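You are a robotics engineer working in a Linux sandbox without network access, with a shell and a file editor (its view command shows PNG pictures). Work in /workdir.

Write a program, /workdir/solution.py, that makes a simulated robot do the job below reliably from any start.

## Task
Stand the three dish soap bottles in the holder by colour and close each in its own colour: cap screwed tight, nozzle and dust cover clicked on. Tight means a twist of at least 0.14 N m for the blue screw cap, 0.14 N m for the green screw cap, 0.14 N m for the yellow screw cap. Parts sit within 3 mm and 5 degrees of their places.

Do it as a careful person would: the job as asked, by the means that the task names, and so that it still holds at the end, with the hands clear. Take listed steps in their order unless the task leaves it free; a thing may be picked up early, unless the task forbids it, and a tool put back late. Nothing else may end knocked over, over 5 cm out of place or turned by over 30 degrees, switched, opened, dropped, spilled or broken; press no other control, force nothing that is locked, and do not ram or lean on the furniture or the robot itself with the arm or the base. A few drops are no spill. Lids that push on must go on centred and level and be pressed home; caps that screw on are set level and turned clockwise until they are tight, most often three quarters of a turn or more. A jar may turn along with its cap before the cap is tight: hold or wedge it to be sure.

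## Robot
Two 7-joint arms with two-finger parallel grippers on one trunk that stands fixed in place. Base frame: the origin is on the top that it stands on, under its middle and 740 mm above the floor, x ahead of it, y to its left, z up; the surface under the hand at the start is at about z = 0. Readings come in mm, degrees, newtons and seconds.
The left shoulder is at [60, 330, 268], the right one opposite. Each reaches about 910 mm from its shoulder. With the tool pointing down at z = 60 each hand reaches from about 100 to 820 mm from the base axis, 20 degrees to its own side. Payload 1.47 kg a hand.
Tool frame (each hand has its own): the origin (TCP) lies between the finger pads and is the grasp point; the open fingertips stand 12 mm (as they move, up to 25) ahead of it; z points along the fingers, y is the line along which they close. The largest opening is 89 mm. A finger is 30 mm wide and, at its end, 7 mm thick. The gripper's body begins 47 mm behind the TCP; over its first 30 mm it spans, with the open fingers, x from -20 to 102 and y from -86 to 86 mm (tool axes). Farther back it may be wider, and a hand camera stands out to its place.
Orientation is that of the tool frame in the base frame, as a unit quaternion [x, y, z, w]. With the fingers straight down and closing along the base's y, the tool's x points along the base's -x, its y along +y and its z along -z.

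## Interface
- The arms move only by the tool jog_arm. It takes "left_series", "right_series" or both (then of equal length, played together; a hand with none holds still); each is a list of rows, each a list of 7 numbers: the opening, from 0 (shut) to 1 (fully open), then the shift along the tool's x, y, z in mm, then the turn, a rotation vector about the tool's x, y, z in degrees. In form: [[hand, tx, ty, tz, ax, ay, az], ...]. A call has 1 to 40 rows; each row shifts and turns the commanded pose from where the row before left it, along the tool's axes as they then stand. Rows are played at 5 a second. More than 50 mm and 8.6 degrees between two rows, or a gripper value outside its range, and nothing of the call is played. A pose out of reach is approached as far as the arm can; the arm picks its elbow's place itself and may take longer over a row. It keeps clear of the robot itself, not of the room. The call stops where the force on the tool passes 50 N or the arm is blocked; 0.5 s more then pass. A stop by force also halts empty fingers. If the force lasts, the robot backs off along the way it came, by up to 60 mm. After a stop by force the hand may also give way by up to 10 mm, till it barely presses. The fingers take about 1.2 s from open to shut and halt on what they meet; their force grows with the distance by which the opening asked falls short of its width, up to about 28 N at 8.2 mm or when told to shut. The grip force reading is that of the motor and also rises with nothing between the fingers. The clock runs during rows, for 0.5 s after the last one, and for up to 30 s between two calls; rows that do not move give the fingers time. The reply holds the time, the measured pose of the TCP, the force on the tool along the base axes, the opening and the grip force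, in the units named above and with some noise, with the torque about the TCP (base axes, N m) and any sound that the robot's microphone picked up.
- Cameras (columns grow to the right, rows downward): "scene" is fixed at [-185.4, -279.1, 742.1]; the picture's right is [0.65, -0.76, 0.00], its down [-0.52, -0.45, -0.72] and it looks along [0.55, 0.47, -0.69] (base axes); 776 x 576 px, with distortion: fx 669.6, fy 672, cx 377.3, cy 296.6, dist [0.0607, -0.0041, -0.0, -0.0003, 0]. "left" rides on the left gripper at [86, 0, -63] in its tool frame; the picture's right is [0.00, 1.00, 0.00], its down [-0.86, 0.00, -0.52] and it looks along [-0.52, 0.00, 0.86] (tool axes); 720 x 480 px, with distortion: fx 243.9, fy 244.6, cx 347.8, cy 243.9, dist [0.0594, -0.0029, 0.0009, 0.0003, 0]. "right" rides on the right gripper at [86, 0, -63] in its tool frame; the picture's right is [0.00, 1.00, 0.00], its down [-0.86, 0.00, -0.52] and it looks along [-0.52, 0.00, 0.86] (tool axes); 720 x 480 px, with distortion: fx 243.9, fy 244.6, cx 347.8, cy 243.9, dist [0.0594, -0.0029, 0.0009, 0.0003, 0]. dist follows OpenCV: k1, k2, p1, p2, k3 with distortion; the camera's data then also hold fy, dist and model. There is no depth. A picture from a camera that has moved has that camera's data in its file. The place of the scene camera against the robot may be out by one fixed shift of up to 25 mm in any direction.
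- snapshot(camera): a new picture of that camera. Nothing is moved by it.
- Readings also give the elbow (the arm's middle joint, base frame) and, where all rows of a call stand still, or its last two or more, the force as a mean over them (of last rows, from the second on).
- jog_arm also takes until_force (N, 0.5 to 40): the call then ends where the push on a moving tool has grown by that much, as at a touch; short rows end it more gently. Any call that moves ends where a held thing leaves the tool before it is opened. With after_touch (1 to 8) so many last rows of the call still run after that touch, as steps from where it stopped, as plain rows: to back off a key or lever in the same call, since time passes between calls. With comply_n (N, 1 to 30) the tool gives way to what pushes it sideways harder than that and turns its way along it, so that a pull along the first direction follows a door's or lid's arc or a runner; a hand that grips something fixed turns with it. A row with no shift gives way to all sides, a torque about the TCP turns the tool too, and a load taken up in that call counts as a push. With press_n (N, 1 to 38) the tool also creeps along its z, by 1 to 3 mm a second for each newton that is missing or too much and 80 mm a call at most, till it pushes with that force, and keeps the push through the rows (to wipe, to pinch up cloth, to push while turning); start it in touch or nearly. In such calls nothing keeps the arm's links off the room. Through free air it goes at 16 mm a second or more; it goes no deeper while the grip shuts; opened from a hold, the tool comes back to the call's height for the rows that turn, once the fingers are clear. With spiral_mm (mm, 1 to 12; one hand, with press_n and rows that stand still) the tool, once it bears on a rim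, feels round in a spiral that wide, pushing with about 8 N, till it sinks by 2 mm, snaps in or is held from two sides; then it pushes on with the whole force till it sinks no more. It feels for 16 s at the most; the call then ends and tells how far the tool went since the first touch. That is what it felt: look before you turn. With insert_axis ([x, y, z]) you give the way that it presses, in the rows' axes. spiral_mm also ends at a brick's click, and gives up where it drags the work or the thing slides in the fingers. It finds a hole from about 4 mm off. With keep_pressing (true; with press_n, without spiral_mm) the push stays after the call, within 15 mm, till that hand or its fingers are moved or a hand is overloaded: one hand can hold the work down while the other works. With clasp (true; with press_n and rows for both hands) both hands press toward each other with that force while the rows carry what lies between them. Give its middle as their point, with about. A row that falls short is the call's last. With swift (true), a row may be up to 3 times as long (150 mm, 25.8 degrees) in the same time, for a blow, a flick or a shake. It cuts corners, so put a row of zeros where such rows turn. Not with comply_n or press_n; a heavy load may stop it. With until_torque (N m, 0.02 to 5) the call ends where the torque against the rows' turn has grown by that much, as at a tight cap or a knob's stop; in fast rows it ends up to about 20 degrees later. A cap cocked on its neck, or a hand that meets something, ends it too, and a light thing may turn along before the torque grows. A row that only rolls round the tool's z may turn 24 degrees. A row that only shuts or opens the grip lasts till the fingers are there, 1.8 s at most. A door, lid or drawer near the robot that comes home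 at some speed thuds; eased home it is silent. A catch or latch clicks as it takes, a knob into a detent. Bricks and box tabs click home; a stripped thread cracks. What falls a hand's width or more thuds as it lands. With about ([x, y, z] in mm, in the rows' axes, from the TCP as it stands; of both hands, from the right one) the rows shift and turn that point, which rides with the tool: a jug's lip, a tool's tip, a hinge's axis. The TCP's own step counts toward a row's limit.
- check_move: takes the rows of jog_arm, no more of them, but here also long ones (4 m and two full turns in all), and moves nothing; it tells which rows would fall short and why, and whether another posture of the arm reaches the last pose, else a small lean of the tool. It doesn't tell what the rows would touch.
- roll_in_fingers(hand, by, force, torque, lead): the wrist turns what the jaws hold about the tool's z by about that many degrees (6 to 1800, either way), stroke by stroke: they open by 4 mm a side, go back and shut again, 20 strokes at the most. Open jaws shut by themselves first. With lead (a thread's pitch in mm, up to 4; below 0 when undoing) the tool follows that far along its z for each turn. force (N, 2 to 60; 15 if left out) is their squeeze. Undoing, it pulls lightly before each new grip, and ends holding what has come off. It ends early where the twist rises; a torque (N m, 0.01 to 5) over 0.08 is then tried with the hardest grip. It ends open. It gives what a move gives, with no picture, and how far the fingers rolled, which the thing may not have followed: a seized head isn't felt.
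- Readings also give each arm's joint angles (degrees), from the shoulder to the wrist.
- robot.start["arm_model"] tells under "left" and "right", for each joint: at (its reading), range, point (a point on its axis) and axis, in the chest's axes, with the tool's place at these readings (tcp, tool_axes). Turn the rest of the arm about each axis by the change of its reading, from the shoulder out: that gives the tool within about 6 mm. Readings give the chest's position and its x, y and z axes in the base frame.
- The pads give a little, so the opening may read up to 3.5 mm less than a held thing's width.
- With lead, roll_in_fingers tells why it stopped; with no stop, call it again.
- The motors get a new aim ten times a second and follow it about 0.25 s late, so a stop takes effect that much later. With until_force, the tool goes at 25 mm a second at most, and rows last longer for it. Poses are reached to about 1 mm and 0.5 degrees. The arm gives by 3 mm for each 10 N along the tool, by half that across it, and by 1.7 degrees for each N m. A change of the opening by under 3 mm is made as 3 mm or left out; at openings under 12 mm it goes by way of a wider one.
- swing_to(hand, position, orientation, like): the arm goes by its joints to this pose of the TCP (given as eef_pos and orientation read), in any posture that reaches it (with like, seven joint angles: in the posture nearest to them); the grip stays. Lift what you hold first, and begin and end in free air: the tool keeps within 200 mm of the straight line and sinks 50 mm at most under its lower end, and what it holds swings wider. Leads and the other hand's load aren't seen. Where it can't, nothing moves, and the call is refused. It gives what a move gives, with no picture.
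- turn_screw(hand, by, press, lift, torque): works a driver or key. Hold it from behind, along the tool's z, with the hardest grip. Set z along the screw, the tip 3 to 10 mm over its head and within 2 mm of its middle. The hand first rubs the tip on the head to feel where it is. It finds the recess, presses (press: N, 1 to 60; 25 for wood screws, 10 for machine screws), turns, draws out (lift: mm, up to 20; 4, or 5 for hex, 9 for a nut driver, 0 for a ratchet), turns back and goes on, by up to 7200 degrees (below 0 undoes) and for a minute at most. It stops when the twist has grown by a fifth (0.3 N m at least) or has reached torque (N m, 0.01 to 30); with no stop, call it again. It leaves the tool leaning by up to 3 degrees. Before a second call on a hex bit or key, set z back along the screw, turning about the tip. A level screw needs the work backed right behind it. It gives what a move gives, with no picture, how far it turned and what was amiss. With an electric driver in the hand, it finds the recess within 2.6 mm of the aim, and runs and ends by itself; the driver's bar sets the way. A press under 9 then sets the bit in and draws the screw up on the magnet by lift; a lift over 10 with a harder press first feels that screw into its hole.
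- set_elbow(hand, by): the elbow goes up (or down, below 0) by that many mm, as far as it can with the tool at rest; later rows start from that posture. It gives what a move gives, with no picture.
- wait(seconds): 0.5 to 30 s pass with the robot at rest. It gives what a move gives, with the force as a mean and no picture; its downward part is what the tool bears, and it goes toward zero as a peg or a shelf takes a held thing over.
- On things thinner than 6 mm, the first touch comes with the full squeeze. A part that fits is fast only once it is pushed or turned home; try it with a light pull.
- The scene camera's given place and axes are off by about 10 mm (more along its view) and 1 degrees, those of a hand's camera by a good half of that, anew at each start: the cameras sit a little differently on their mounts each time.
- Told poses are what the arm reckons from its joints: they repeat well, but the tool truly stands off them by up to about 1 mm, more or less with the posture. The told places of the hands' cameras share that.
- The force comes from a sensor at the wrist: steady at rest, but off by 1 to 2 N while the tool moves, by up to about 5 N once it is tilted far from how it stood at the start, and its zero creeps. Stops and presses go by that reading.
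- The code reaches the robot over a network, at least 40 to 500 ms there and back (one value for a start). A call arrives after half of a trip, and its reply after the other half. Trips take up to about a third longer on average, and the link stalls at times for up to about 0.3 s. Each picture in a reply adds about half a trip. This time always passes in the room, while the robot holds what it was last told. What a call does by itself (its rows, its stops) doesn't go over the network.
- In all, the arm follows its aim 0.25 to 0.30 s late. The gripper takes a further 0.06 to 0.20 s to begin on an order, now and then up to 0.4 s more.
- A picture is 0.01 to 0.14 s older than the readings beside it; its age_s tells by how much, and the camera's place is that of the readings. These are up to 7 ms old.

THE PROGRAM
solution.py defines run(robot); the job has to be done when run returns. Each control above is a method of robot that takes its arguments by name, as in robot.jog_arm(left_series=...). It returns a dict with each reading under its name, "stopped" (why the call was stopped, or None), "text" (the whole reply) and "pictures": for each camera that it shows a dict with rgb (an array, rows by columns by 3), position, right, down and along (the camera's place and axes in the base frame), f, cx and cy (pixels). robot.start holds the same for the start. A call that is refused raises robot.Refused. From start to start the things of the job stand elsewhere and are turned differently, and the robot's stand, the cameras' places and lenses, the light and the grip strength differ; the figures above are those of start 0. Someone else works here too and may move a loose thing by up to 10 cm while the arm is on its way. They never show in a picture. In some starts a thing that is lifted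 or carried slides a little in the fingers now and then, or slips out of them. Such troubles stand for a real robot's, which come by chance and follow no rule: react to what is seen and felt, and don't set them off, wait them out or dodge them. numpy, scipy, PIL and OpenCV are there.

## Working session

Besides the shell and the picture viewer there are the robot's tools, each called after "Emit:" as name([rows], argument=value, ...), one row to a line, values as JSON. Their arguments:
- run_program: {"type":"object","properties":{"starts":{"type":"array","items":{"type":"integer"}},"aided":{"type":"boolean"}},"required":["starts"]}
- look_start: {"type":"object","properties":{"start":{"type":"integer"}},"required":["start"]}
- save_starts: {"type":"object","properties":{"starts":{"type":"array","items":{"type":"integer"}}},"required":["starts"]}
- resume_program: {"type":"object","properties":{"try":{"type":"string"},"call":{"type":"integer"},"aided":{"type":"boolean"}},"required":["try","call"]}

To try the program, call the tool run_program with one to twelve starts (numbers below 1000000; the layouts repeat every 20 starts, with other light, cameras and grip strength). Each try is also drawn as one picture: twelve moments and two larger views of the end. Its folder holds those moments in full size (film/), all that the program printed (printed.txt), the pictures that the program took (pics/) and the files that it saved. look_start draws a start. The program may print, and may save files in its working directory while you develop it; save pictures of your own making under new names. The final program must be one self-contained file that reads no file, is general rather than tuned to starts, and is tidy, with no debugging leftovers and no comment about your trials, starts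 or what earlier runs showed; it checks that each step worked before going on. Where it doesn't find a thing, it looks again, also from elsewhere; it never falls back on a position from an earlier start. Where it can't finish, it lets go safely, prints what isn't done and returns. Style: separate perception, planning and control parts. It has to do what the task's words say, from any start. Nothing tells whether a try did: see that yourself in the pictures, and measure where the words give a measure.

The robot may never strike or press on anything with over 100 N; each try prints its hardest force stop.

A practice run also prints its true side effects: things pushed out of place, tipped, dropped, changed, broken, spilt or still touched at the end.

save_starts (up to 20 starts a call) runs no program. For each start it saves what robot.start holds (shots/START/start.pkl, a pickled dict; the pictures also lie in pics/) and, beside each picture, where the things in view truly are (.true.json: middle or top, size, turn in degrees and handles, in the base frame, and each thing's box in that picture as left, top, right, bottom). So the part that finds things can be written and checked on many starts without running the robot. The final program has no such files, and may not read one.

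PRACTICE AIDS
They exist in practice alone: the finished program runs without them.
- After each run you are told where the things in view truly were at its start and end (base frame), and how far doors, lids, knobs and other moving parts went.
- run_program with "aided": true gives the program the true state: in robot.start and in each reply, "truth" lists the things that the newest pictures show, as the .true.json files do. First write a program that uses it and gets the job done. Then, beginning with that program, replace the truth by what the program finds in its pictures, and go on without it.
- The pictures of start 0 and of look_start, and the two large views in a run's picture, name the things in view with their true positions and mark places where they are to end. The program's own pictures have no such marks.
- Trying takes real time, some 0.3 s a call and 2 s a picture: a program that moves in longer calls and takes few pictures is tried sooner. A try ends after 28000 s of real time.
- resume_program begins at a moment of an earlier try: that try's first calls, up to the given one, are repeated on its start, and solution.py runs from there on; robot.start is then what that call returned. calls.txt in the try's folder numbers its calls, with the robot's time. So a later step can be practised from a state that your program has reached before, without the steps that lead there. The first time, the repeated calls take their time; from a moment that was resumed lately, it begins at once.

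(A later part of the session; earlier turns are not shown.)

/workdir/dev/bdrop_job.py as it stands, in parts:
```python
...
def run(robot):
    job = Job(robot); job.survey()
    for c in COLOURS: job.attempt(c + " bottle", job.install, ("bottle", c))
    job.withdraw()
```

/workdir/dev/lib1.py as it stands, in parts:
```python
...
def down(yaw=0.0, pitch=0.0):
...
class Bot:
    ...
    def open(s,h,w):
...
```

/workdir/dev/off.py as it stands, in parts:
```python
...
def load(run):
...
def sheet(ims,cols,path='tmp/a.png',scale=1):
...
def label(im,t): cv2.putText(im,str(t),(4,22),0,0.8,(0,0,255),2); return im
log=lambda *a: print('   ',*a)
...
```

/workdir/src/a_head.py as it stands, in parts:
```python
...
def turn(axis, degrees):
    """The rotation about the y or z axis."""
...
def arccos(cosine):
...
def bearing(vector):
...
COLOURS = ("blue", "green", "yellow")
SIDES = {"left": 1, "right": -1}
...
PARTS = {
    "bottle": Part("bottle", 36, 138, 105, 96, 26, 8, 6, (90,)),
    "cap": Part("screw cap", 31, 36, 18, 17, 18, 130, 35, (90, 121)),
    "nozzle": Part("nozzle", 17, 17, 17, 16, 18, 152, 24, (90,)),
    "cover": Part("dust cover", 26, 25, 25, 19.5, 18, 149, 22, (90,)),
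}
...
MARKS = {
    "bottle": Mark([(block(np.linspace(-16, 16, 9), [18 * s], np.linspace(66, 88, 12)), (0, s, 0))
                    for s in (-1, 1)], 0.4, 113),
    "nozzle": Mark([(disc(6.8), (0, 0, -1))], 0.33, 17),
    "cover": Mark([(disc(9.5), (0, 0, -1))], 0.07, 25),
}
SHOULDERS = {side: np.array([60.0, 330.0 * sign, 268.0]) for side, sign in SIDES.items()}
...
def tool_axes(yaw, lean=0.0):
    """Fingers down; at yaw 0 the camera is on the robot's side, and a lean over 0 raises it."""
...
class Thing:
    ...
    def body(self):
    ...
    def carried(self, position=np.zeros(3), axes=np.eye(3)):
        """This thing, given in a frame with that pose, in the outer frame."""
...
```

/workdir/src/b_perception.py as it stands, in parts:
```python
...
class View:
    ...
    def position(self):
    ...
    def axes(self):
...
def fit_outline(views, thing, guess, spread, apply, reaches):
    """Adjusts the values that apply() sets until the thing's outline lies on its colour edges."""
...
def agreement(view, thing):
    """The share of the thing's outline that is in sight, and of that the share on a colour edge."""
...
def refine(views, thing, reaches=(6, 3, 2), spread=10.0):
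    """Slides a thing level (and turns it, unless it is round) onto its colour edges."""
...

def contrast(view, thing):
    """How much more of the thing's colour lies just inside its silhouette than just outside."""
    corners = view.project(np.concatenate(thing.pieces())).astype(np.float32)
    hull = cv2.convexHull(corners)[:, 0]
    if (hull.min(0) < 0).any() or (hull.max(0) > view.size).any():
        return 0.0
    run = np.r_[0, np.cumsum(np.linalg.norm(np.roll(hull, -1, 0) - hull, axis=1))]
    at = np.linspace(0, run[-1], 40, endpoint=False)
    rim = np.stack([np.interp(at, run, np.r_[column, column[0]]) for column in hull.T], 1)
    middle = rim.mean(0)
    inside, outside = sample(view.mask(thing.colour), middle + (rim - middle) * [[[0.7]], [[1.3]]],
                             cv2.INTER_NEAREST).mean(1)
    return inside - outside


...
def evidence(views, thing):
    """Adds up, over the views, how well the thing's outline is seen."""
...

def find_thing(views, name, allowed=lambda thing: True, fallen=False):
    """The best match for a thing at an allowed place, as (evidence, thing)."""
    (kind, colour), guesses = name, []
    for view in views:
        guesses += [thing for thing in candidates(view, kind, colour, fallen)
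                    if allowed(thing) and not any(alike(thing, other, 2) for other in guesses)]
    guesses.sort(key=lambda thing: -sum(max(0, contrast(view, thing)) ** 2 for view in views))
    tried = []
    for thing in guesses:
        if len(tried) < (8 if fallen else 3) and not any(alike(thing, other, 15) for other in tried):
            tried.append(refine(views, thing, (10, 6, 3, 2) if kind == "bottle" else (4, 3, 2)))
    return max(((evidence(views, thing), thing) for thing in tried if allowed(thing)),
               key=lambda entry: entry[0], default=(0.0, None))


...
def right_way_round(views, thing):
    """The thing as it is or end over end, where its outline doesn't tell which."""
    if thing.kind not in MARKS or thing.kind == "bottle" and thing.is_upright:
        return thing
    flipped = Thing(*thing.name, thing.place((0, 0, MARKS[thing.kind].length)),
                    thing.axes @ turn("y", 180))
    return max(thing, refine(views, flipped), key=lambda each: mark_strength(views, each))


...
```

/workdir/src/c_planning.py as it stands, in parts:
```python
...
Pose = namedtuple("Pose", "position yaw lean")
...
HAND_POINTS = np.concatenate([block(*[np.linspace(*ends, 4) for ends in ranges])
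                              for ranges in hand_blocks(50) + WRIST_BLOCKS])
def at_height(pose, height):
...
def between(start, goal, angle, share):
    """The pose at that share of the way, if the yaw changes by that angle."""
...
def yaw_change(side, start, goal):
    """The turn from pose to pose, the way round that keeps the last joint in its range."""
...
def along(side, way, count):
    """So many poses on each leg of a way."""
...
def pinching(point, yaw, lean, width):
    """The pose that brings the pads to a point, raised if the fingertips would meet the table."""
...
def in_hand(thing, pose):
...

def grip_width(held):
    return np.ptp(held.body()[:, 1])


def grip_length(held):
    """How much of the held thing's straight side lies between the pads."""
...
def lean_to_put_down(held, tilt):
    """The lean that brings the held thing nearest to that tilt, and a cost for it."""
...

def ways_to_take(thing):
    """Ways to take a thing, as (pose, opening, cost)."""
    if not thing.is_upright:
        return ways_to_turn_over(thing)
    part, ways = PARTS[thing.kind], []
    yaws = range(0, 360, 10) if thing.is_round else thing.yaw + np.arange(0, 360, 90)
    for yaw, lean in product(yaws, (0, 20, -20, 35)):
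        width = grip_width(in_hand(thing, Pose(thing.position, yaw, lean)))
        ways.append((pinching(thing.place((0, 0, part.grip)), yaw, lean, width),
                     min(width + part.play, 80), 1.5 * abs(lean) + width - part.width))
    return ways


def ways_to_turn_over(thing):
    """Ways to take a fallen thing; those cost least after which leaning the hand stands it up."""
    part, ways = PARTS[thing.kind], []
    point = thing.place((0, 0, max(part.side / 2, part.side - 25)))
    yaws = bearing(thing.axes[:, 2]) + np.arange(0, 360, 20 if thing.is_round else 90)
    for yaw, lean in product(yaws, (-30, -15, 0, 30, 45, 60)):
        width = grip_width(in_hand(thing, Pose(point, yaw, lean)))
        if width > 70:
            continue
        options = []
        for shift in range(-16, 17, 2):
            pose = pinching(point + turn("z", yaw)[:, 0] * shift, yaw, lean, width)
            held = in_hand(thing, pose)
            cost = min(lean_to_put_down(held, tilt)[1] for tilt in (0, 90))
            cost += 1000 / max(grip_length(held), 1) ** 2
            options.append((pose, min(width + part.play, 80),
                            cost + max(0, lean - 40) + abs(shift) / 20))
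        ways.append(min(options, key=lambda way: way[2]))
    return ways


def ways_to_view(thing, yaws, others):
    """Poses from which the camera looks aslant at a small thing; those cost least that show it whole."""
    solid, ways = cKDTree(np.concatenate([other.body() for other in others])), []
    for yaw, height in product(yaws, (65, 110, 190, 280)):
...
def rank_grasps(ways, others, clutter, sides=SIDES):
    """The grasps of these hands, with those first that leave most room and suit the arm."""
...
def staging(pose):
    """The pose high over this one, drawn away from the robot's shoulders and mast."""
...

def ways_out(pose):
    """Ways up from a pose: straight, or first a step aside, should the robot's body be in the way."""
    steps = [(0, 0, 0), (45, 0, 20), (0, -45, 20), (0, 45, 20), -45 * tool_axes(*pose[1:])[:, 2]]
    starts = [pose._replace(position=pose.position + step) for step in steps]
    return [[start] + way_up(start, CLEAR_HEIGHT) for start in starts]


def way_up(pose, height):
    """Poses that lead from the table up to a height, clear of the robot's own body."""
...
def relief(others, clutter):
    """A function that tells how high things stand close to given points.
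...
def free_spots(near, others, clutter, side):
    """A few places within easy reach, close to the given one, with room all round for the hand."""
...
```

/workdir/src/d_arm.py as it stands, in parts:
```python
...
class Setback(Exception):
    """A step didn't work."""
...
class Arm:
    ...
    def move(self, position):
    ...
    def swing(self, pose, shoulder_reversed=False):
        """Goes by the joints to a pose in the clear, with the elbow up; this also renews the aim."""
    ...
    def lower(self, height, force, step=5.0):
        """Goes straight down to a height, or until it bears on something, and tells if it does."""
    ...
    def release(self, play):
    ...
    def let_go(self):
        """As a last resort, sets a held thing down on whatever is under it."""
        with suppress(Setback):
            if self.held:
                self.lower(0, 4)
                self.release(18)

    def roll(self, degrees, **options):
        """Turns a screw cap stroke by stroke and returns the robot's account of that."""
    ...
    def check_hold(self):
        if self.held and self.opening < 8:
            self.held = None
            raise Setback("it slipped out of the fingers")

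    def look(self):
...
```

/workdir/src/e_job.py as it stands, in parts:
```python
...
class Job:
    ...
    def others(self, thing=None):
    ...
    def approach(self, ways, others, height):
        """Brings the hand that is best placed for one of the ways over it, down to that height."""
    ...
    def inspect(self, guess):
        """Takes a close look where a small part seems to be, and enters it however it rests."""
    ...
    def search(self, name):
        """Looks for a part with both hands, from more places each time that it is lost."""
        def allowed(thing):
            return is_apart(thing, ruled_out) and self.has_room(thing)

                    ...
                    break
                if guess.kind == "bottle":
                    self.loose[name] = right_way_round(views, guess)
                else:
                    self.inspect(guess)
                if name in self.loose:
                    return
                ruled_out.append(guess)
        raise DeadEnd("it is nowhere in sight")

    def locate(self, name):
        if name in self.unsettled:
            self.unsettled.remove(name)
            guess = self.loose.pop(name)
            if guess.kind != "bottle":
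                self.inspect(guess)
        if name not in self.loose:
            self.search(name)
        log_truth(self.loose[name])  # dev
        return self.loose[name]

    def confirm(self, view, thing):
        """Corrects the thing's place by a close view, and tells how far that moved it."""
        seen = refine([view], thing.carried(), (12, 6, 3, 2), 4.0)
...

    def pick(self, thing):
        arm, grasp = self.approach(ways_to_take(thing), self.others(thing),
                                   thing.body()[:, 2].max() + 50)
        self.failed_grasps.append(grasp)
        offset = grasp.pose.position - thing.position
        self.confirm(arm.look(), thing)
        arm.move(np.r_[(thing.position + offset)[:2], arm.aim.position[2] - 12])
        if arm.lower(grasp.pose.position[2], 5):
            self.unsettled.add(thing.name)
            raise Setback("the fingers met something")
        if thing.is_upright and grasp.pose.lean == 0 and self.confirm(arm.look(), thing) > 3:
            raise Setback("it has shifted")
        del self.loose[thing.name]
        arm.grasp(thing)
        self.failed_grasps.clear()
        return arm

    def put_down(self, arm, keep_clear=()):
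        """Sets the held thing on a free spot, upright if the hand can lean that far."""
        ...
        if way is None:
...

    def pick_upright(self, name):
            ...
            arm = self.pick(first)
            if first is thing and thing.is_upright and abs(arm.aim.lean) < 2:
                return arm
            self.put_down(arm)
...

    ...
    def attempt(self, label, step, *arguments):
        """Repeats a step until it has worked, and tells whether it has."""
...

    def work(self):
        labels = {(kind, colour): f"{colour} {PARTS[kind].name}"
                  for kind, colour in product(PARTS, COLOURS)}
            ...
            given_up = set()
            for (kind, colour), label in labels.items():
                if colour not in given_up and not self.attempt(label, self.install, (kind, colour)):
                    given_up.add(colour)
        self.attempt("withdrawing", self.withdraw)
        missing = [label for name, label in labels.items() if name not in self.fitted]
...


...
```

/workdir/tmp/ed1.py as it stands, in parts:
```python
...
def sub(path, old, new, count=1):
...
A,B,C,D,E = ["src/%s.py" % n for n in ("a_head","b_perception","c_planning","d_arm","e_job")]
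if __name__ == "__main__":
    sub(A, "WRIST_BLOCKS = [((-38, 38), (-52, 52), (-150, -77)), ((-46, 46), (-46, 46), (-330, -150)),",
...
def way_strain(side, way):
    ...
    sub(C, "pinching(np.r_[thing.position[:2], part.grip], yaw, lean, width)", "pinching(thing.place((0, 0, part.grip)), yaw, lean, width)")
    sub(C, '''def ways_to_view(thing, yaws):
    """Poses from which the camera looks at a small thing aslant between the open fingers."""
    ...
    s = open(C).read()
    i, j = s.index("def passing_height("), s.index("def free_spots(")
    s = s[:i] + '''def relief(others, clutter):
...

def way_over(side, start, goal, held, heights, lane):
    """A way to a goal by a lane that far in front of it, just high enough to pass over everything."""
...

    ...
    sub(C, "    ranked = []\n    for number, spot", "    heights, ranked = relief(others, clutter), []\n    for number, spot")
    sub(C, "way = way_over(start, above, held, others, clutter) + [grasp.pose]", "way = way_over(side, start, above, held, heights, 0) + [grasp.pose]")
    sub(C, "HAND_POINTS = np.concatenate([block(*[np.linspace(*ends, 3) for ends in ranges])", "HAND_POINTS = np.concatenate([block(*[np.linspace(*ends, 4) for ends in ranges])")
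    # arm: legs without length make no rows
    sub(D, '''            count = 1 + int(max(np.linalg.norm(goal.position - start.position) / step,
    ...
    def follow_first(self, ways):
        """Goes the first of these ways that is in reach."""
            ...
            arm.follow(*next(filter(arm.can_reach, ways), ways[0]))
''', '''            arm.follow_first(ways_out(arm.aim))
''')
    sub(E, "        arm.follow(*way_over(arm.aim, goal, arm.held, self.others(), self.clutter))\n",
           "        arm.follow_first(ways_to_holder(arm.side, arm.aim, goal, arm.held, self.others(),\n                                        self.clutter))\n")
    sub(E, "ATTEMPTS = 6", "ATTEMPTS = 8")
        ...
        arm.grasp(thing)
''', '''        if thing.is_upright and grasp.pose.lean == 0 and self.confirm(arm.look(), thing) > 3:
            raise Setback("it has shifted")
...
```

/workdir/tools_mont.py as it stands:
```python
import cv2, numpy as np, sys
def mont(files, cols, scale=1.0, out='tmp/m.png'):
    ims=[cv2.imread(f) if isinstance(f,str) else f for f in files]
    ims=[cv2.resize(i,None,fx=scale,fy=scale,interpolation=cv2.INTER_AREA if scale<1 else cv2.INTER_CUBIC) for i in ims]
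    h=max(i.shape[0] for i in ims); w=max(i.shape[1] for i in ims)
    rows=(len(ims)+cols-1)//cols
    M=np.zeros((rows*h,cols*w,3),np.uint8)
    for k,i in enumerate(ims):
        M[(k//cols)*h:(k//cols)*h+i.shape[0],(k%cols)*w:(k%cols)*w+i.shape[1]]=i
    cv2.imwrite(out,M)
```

View /workdir/runs/029_start2/film.png

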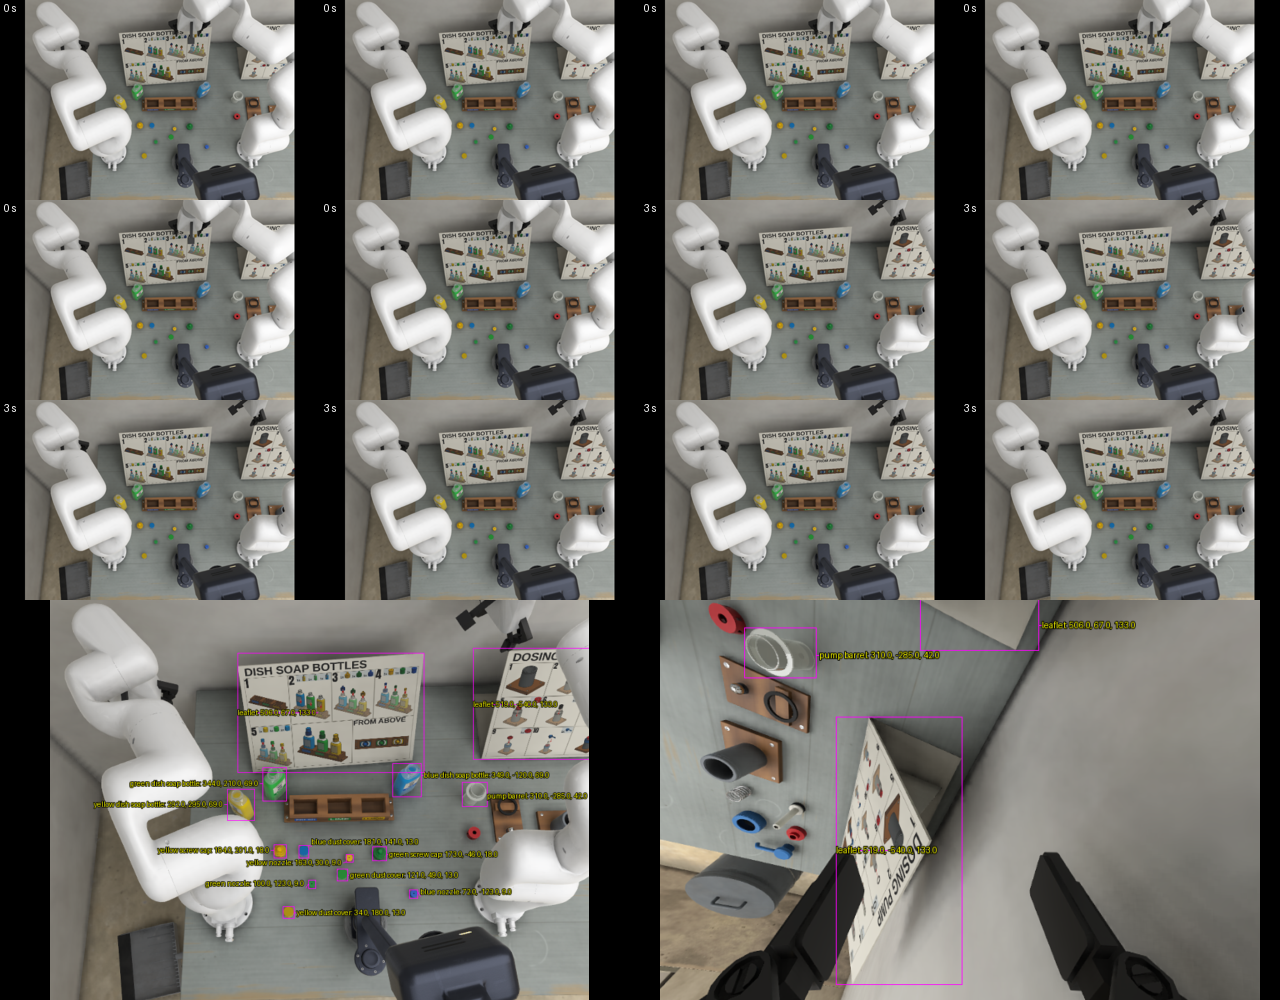

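```bash
cd /workdir; cat > tmp/ed5.py <<'E'
import sys; sys.path.insert(0,'tmp')
from ed1 import *
def cut(path, a, b, new):
    s=open(path).read(); i,j=s.index(a),s.index(b); assert i<j; open(path,"w").write(s[:i]+new+s[j:])
if __name__ == "__main__":
    sub(C,'''def ways_out(pose):''','''def swings(side, start, goal):
    """The poses to swing through. A swing goes round the shoulder, so a wide one is cut in two."""
    ends = [(pose.position - SHOULDERS[side])[:2] for pose in (start, goal)]
    angles, radii = np.linspace(*[(bearing(end), np.linalg.norm(end)) for end in ends]).T
    if np.max(radii * np.cos(np.radians(angles))) < 420 or np.ptp(angles) < 30:
        return [goal]
    return [staging(between(start, goal, yaw_change(side, start, goal), 0.5)), goal]


def ways_out(pose):''')
    sub(E,'''            arm.follow_first(ways_out(arm.aim))
        arm.swing(pose)
''','''            arm.follow_first(ways_out(arm.aim))
        for stop in swings(arm.side, arm.aim, pose):
            arm.swing(stop)
''')
    cut(C,"def way_over(","def free_spots(",'''def way_over(side, start, route, held, heights):
    """The way from a pose along a route, just high enough to pass over everything, and its cost.

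    A load may fall, so a way costs the more the higher it is and the longer it leads over things.
    """
    poses, points = list(along(side, route, 30)), np.r_[held.body(), HAND_POINTS]
    places = np.array([pose.position * [1, 1, 0] for pose in poses])
    swept = np.concatenate([place + points @ tool_axes(pose.yaw, pose.lean).T
                            for place, pose in zip(places, poses)])
    way = way_up(start, max(np.max(heights(swept) - swept[:, 2]) + 20, route[-1].position[2]))
    height, steps = way[-1].position[2], np.linalg.norm(np.diff(places, axis=0), axis=1)
    way += [at_height(pose, height) for pose in route[1:]] + route[-1:]
    return height + steps @ (0.05 + 0.6 * (heights(places[1:]) > 0)) + way_strain(side, way), way


def ways_to_holder(side, start, goal, held, others, clutter):
    """Ways to a goal over the holder, along it or by a lane before or behind it, the best first."""
    first, heights, ways = staging(start), relief(others, clutter), []
    for lane, share, turned in product((0, -85, 58), (1, 0.6, 0.3, 0), (goal, first)):
        corner = goal.position + [lane, 0, 0]
        entry = np.r_[corner[0], between(first, goal, 0, share).position[1:]]
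        route = [first, staging(turned._replace(position=entry)), goal._replace(position=corner), goal]
        ways.append(way_over(side, start, route, held, heights))
    return [way for _, way in sorted(ways, key=lambda entry: round(entry[0]))]


''')
    sub(C,'''            way = way_over(side, start, above, held, heights, 0) + [grasp.pose]
            cost = grasp.cost + way_strain(side, way)
''','''            way = way_over(side, start, [staging(start), above], held, heights)[1] + [grasp.pose]
            cost = grasp.cost + way_strain(side, way)
''')
    sub(D,'''        if self.held and self.opening < 8:
            self.held = None
            raise Setback("it slipped out of the fingers")
''','''        """Notices a load that is gone, or has slid through to a thinner end, which is set down."""
        if self.held and self.opening < grip_width(self.held) - 6:
            self.held = None
            if self.opening > 8:
                self.lower(30, 4)
                self.release(18)
            raise Setback("it slipped out of the fingers")
''')
    sub(D,"self.lower(0, 4)\n                self.release(18)\n\n    def roll","self.lower(20, 4)\n                self.release(18)\n\n    def roll")
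    cut(C,"def ways_to_take(","def ways_to_view(",'''def ways_to_take(thing):
    """Ways to take a thing, as (pose, opening, cost); all but the straight ones serve to move it."""
    if not thing.is_upright:
        return ways_to_turn_over(thing)
    part, ways = PARTS[thing.kind], []
    yaws = range(0, 360, 10) if thing.is_round else thing.yaw + np.arange(0, 360, 90)
    styles = [(0, 0), (20, 0), (-20, 0), (35, 0), (0, 10), (0, -10), (20, -10)]
    for yaw, (lean, shift) in product(yaws, styles):
        width = grip_width(in_hand(thing, Pose(thing.position, yaw, lean)))
        point = thing.place((0, 0, part.grip)) + shift * turn("z", yaw)[:, 0]
        ways.append((pinching(point, yaw, lean, width), min(width + part.play, 80),
                     1.5 * abs(lean) + 4 * abs(shift) + width - part.width))
    return ways


def ways_to_turn_over(thing):
    """Ways to take a fallen thing; those cost least after which leaning the hand stands it up."""
    part, ways = PARTS[thing.kind], []
    levels = np.arange(max(part.side / 2, part.side - 25), 8, -30)
    yaws = bearing(thing.axes[:, 2]) + np.arange(0, 360, 20 if thing.is_round else 90)
    for level, yaw, lean in product(levels, yaws, (-30, -15, 0, 30, 45, 60)):
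        point = thing.place((0, 0, level))
        width = grip_width(in_hand(thing, Pose(point, yaw, lean)))
        if width > 70:
            continue
        options = []
        for shift in range(-16, 17, 2 if len(levels) == 1 else 8):
            pose = pinching(point + turn("z", yaw)[:, 0] * shift, yaw, lean, width)
            held = in_hand(thing, pose)
            cost = min(lean_to_put_down(held, tilt)[1] for tilt in (0, 90))
            cost += 1000 / max(grip_length(held), 1) ** 2 + max(0, lean - 40) + abs(shift) / 20
            options.append((pose, min(width + part.play, 80), cost + (levels[0] - level) / 3))
        ways.append(min(options, key=lambda way: way[2]))
    return ways


''')
    sub(E,"            if first is thing and thing.is_upright and abs(arm.aim.lean) < 2:\n","            if first is thing and is_straight(arm.held):\n")
    sub(E,"if thing.is_upright and grasp.pose.lean == 0 and self.confirm","if is_straight(in_hand(thing, grasp.pose._replace(position=thing.position + offset))) and self.confirm")
    sub(C,"def grip_width(held):",'''def is_straight(held):
    """Whether a thing is held upright from above, on the tool's axis."""
    return held.axes[2, 2] < -0.995 and abs(held.position[0]) < 5


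def grip_width(held):''')
    cut(E,"    def pick(self, thing):","    def put_down(",'''    def pick(self, thing):
        arm, grasp = self.approach(ways_to_take(thing), self.others(thing),
                                   thing.body()[:, 2].max() + 50)
        self.failed_grasps.append(grasp)
        offset, straight = grasp.pose.position - thing.position, is_straight(in_hand(thing, grasp.pose))
        self.confirm(arm.look(), thing)
        arm.move(np.r_[(thing.position + offset)[:2], arm.aim.position[2] - 12])
        if arm.lower(grasp.pose.position[2], 5):
            self.unsettled.add(thing.name)
            raise Setback("the fingers met something")
        if straight and self.confirm(arm.look(), thing) > 3:
            raise Setback("it has shifted")
        del self.loose[thing.name]
        arm.grasp(thing)
        self.failed_grasps.clear()
        return arm

''')
    # a fallen bottle may rest on something with one end
    sub(B,'''def contrast(view, thing):''','''def prop_up(views, thing):
    """A lying thing with one end raised, as if on something, where that fits the views better."""
    propped, start = thing.carried(), thing.carried(-thing.middle)
    heading = turn("z", bearing(thing.axes[:, 2]))

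    def apply(values):
        moved = start.carried(thing.middle + values[:3],
                              turn("z", values[3]) @ heading @ turn("y", values[4]) @ heading.T)
        propped.position, propped.axes = moved.position, moved.axes

    fit_outline(views, propped, np.zeros(5), [10, 10, 10, 30, 15], apply, (12, 10, 6, 3, 2))
    log("prop", propped.middle, arccos(propped.axes[2, 2]).round(), np.round([evidence(views, propped), evidence(views, thing)], 2).tolist())  # dev
    return propped if evidence(views, propped) > 1.15 * evidence(views, thing) else thing


def contrast(view, thing):''')
    sub(B,'''def find_thing(views''','''def is_gone(views, thing):
    """Whether the views that have the thing's place in sight show no such thing there."""
    seen = refine(views, thing.carried(), (4, 3, 2), 2.0)
    shares = [share for in_sight, share in (agreement(view, seen) for view in views) if in_sight > 0.6]
    return bool(shares) and (max(shares) < 0.6 or np.linalg.norm(seen.middle - thing.middle) > 5)


def find_thing(views''')
    sub(E,'''                if guess.kind == "bottle":
                    self.loose[name] = right_way_round(views, guess)
                else:
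                    self.inspect(guess)
                if name in self.loose:
                    return
''','''                if guess.kind != "bottle":
                    self.inspect(guess)
                elif guess.is_upright:
                    self.loose[name] = guess
                else:
                    self.loose[name] = prop_up(views, right_way_round(views, prop_up(views, guess)))
                if name in self.loose:
                    return views
''')
    sub(B,'''    if thing.kind not in MARKS or thing.kind == "bottle" and thing.is_upright:''','''    if thing.kind not in MARKS:''')
    sub(E,'''    def locate(self, name):
''','''    def locate(self, name):
        """Where a part is. If it has to be searched for, so are others that it may have pushed."""
''')
    sub(E,'''            self.search(name)
        log_truth''','''            views = self.search(name)
            gone = [thing.name for thing in self.loose.values()
                    if thing.name != name and is_gone(views, thing)]
            log("gone", gone)  # dev
            self.loose = {key: thing for key, thing in self.loose.items() if key not in gone}
            for other in gone:
                with suppress(Setback):
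                    self.search(other)
        log_truth''')
    sub(E,'''            for (kind, colour), label in labels.items():
                if colour not in given_up and not self.attempt(label, self.install, (kind, colour)):
                    given_up.add(colour)
''','''            for kind, colour in product(PARTS, sorted(COLOURS, key=self.bottle_distance)):
                if colour not in given_up and not self.attempt(labels[kind, colour], self.install,
                                                               (kind, colour)):
                    given_up.add(colour)
''')
    sub(E,'''    def work(self):
''','''    def bottle_distance(self, colour):
        """How far a bottle is from the holder; the nearer ones stand in the others' way."""
        bottle = self.loose.get(("bottle", colour))
        return abs(bottle.position[1] - self.holders["left"].position[1]) if bottle else np.inf

    def work(self):
''')
E
python3 tmp/ed5.py; sed -i 's/for c in COLOURS: job.attempt/for c in sorted(COLOURS, key=job.bottle_distance): job.attempt/' dev/bdrop_job.py; cat > tmp/t7.py <<'E'
import sys; sys.path.insert(0,'/workdir/dev')
from off import *
seen=set(); ims=[]
for f in sorted(glob.glob('/workdir/runs/02[2-9]*/job_*.pkl')):
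    d=pickle.load(open(f,'rb')); r=f.split('/')[3][4:]
    if len(d['loose'])!=12 or r in seen: continue
    seen.add(r); w={k:{n:Thing(*t) for n,t in d[k].items()} for k in ('holders','loose','fitted')}; clutter=d['clutter']; holder=w['holders']['left']; out=[]
    im=np.full((300,440,3),255,np.uint8); P=lambda p:(int(230-p[1]/2),int(290-p[0]/2))
    for p in clutter: cv2.circle(im,P(p),2,(190,190,190),-1)
    for t in list(w['loose'].values())+[holder]:
        for p in t.body()[::3]: cv2.circle(im,P(p),1,(90,90,90),-1)
    for name in product(('bottle','cap'),sorted(COLOURS,key=lambda c:abs(w['loose']['bottle',c].position[1]-holder.position[1]))):
        th=w['loose'].pop(name); others=[holder]+list(w['loose'].values())+list(w['fitted'].values()); t1=time.time()
        g=rank_grasps([x for x in ways_to_take(th) if x[2]<25],others,clutter)[0]; held=in_hand(th,g.pose); yaw=holder.yaw+90*SIDES[g.side]
        place=Thing(*name,holder.place((0,d['pockets'][name[1]],PARTS[name[0]].seat)),turn('z',holder.yaw+90))
        goal=Pose(np.r_[place.position[:2],{'bottle':40,'cap':146}[name[0]]+22]-tool_axes(yaw)@held.position,yaw,0); t0=time.time()
        x=ways_to_holder(g.side,g.pose,goal,held,others,clutter)[0]
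        out.append('%s%s%d'%(name[0][0],g.side[0],x[1].position[2]-held.position[2]))
        cv2.polylines(im,[np.array([P(p.position) for p in x])],False,{'blue':(255,0,0),'green':(0,160,0),'yellow':(0,170,230)}[name[1]],2 if name[0]=='bottle' else 1)
        w['fitted'][name]=place
    print(r,out,'%.1f %.1f'%(time.time()-t0,t0-t1)); ims.append(label(im,r))
sheet(ims,4)
E
python3 tmp/t7.py
```

```text
start10 ['bl62', 'br80', 'bl80', 'cl168', 'cl168', 'cl168'] 0.8 0.6
start14 ['bl62', 'br80', 'bl80', 'cr168', 'cl168', 'cr168'] 0.9 0.6
start15 ['br62', 'bl80', 'bl80', 'cl168', 'cl168', 'cr168'] 1.0 0.7
start16 ['bl62', 'br80', 'bl80', 'cl168', 'cl168', 'cl168'] 1.0 0.7
start4 ['br136', 'bl62', 'bl62', 'cl168', 'cr168', 'cl168'] 0.8 0.5
start5 ['bl62', 'br80', 'bl80', 'cr168', 'cr168', 'cr168'] 0.7 0.5
start7 ['bl62', 'br80', 'bl80', 'cr168', 'cl168', 'cl168'] 1.0 0.6
start1 ['bl62', 'br80', 'bl80', 'cr168', 'cl168', 'cl168'] 0.8 0.7
start3 ['bl62', 'bl80', 'bl166', 'cl168', 'cl168', 'cr168'] 1.2 0.5
start8 ['br62', 'bl62', 'bl62', 'cl168', 'cr168', 'cl168'] 0.9 0.6
```

View /workdir/tmp/a.png

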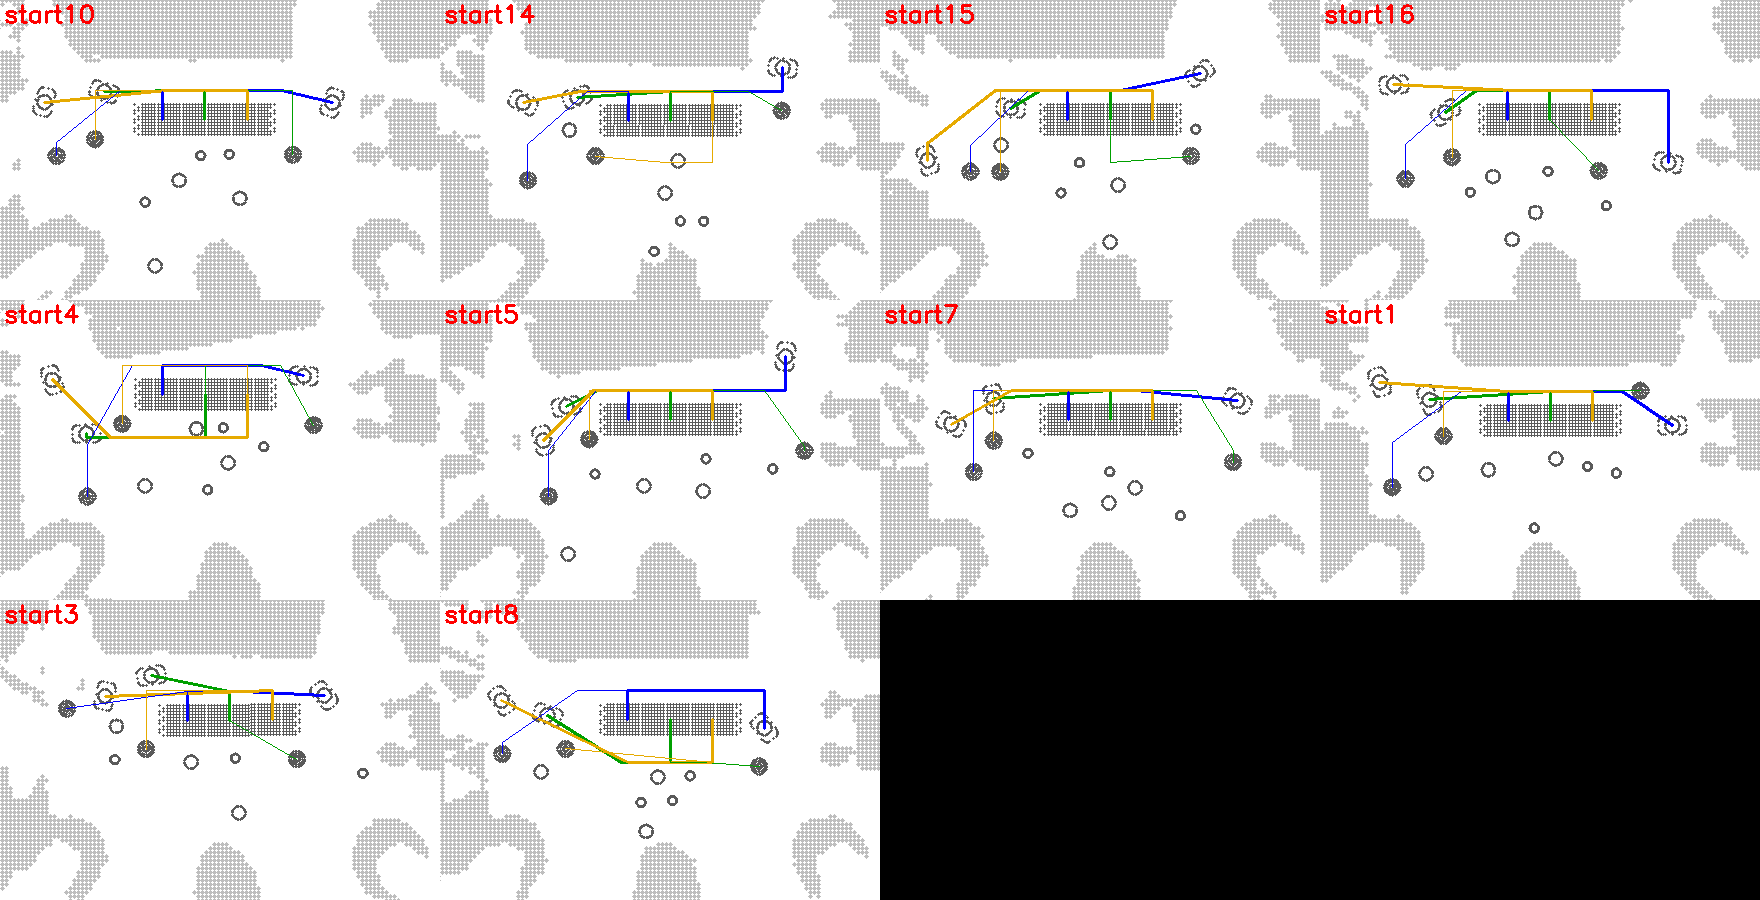

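```bash
cd /workdir && ls && wc -l src/* && cat build.sh && cat dev/mk.sh && ls dev runs | head -100
```

```text
__pycache__
build.sh
dev
pics
runs
shots
solution.py
src
start0
tmp
tools_mont.py
  203 src/a_head.py
  430 src/b_perception.py
  397 src/c_planning.py
  176 src/d_arm.py
  435 src/e_job.py
 1641 total
#!/bin/bash
cd /workdir
if [ "$1" = final ]; then cat src/[a-e]_*.py | grep -v '# dev$' > solution.py; else cat src/[a-e]_*.py dev/debug.py > solution.py; fi
python3 -m py_compile solution.py && wc -l solution.py
#!/bin/bash
cd /workdir; cat src/[a-e]_*.py "$@" dev/debug.py > solution.py; python3 -m py_compile solution.py
dev:
ba.py
bdrop_job.py
cam.py
core.py
debug.py
drop_job.py
lay_job.py
lg.sh
lib0.py
lib1.py
lying.py
mk.sh
near.py
near_job.py
off.py
plan_sim.py
reach_job.py
rec.sh
resume_job.py
survey_job.py
t1.py
t2.py
t3.py
taps.sh
util.py

runs:
002_start0
003_start0
004_start4
005_start0
006_start0
007_start0
008_start0
009_start0
010_start0
011_start0
012_start0
012_start1
013_start12
013_start14
013_start17
013_start19
013_start2
013_start3
013_start5
013_start9
014_start0
014_start5
015_start5
016_start1
016_start11
016_start13
016_start17
016_start18
016_start19
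016_start2
016_start9
017_start12
017_start18
017_start4
017_start6
017_start7
017_start8
018_start0
018_start10
018_start18
018_start19
018_start3
018_start5
018_start9
019_start3
019_start6
020_start3
021_start3
022_start12
022_start3
022_start6
023_start10
023_start14
023_start15
023_start16
023_start4
023_start5
023_start7
024_start10
024_start15
024_start16
024_start4
025_start4
026_start10
027_start15
028_start10
029_start1
029_start2
029_start3
029_start8
```

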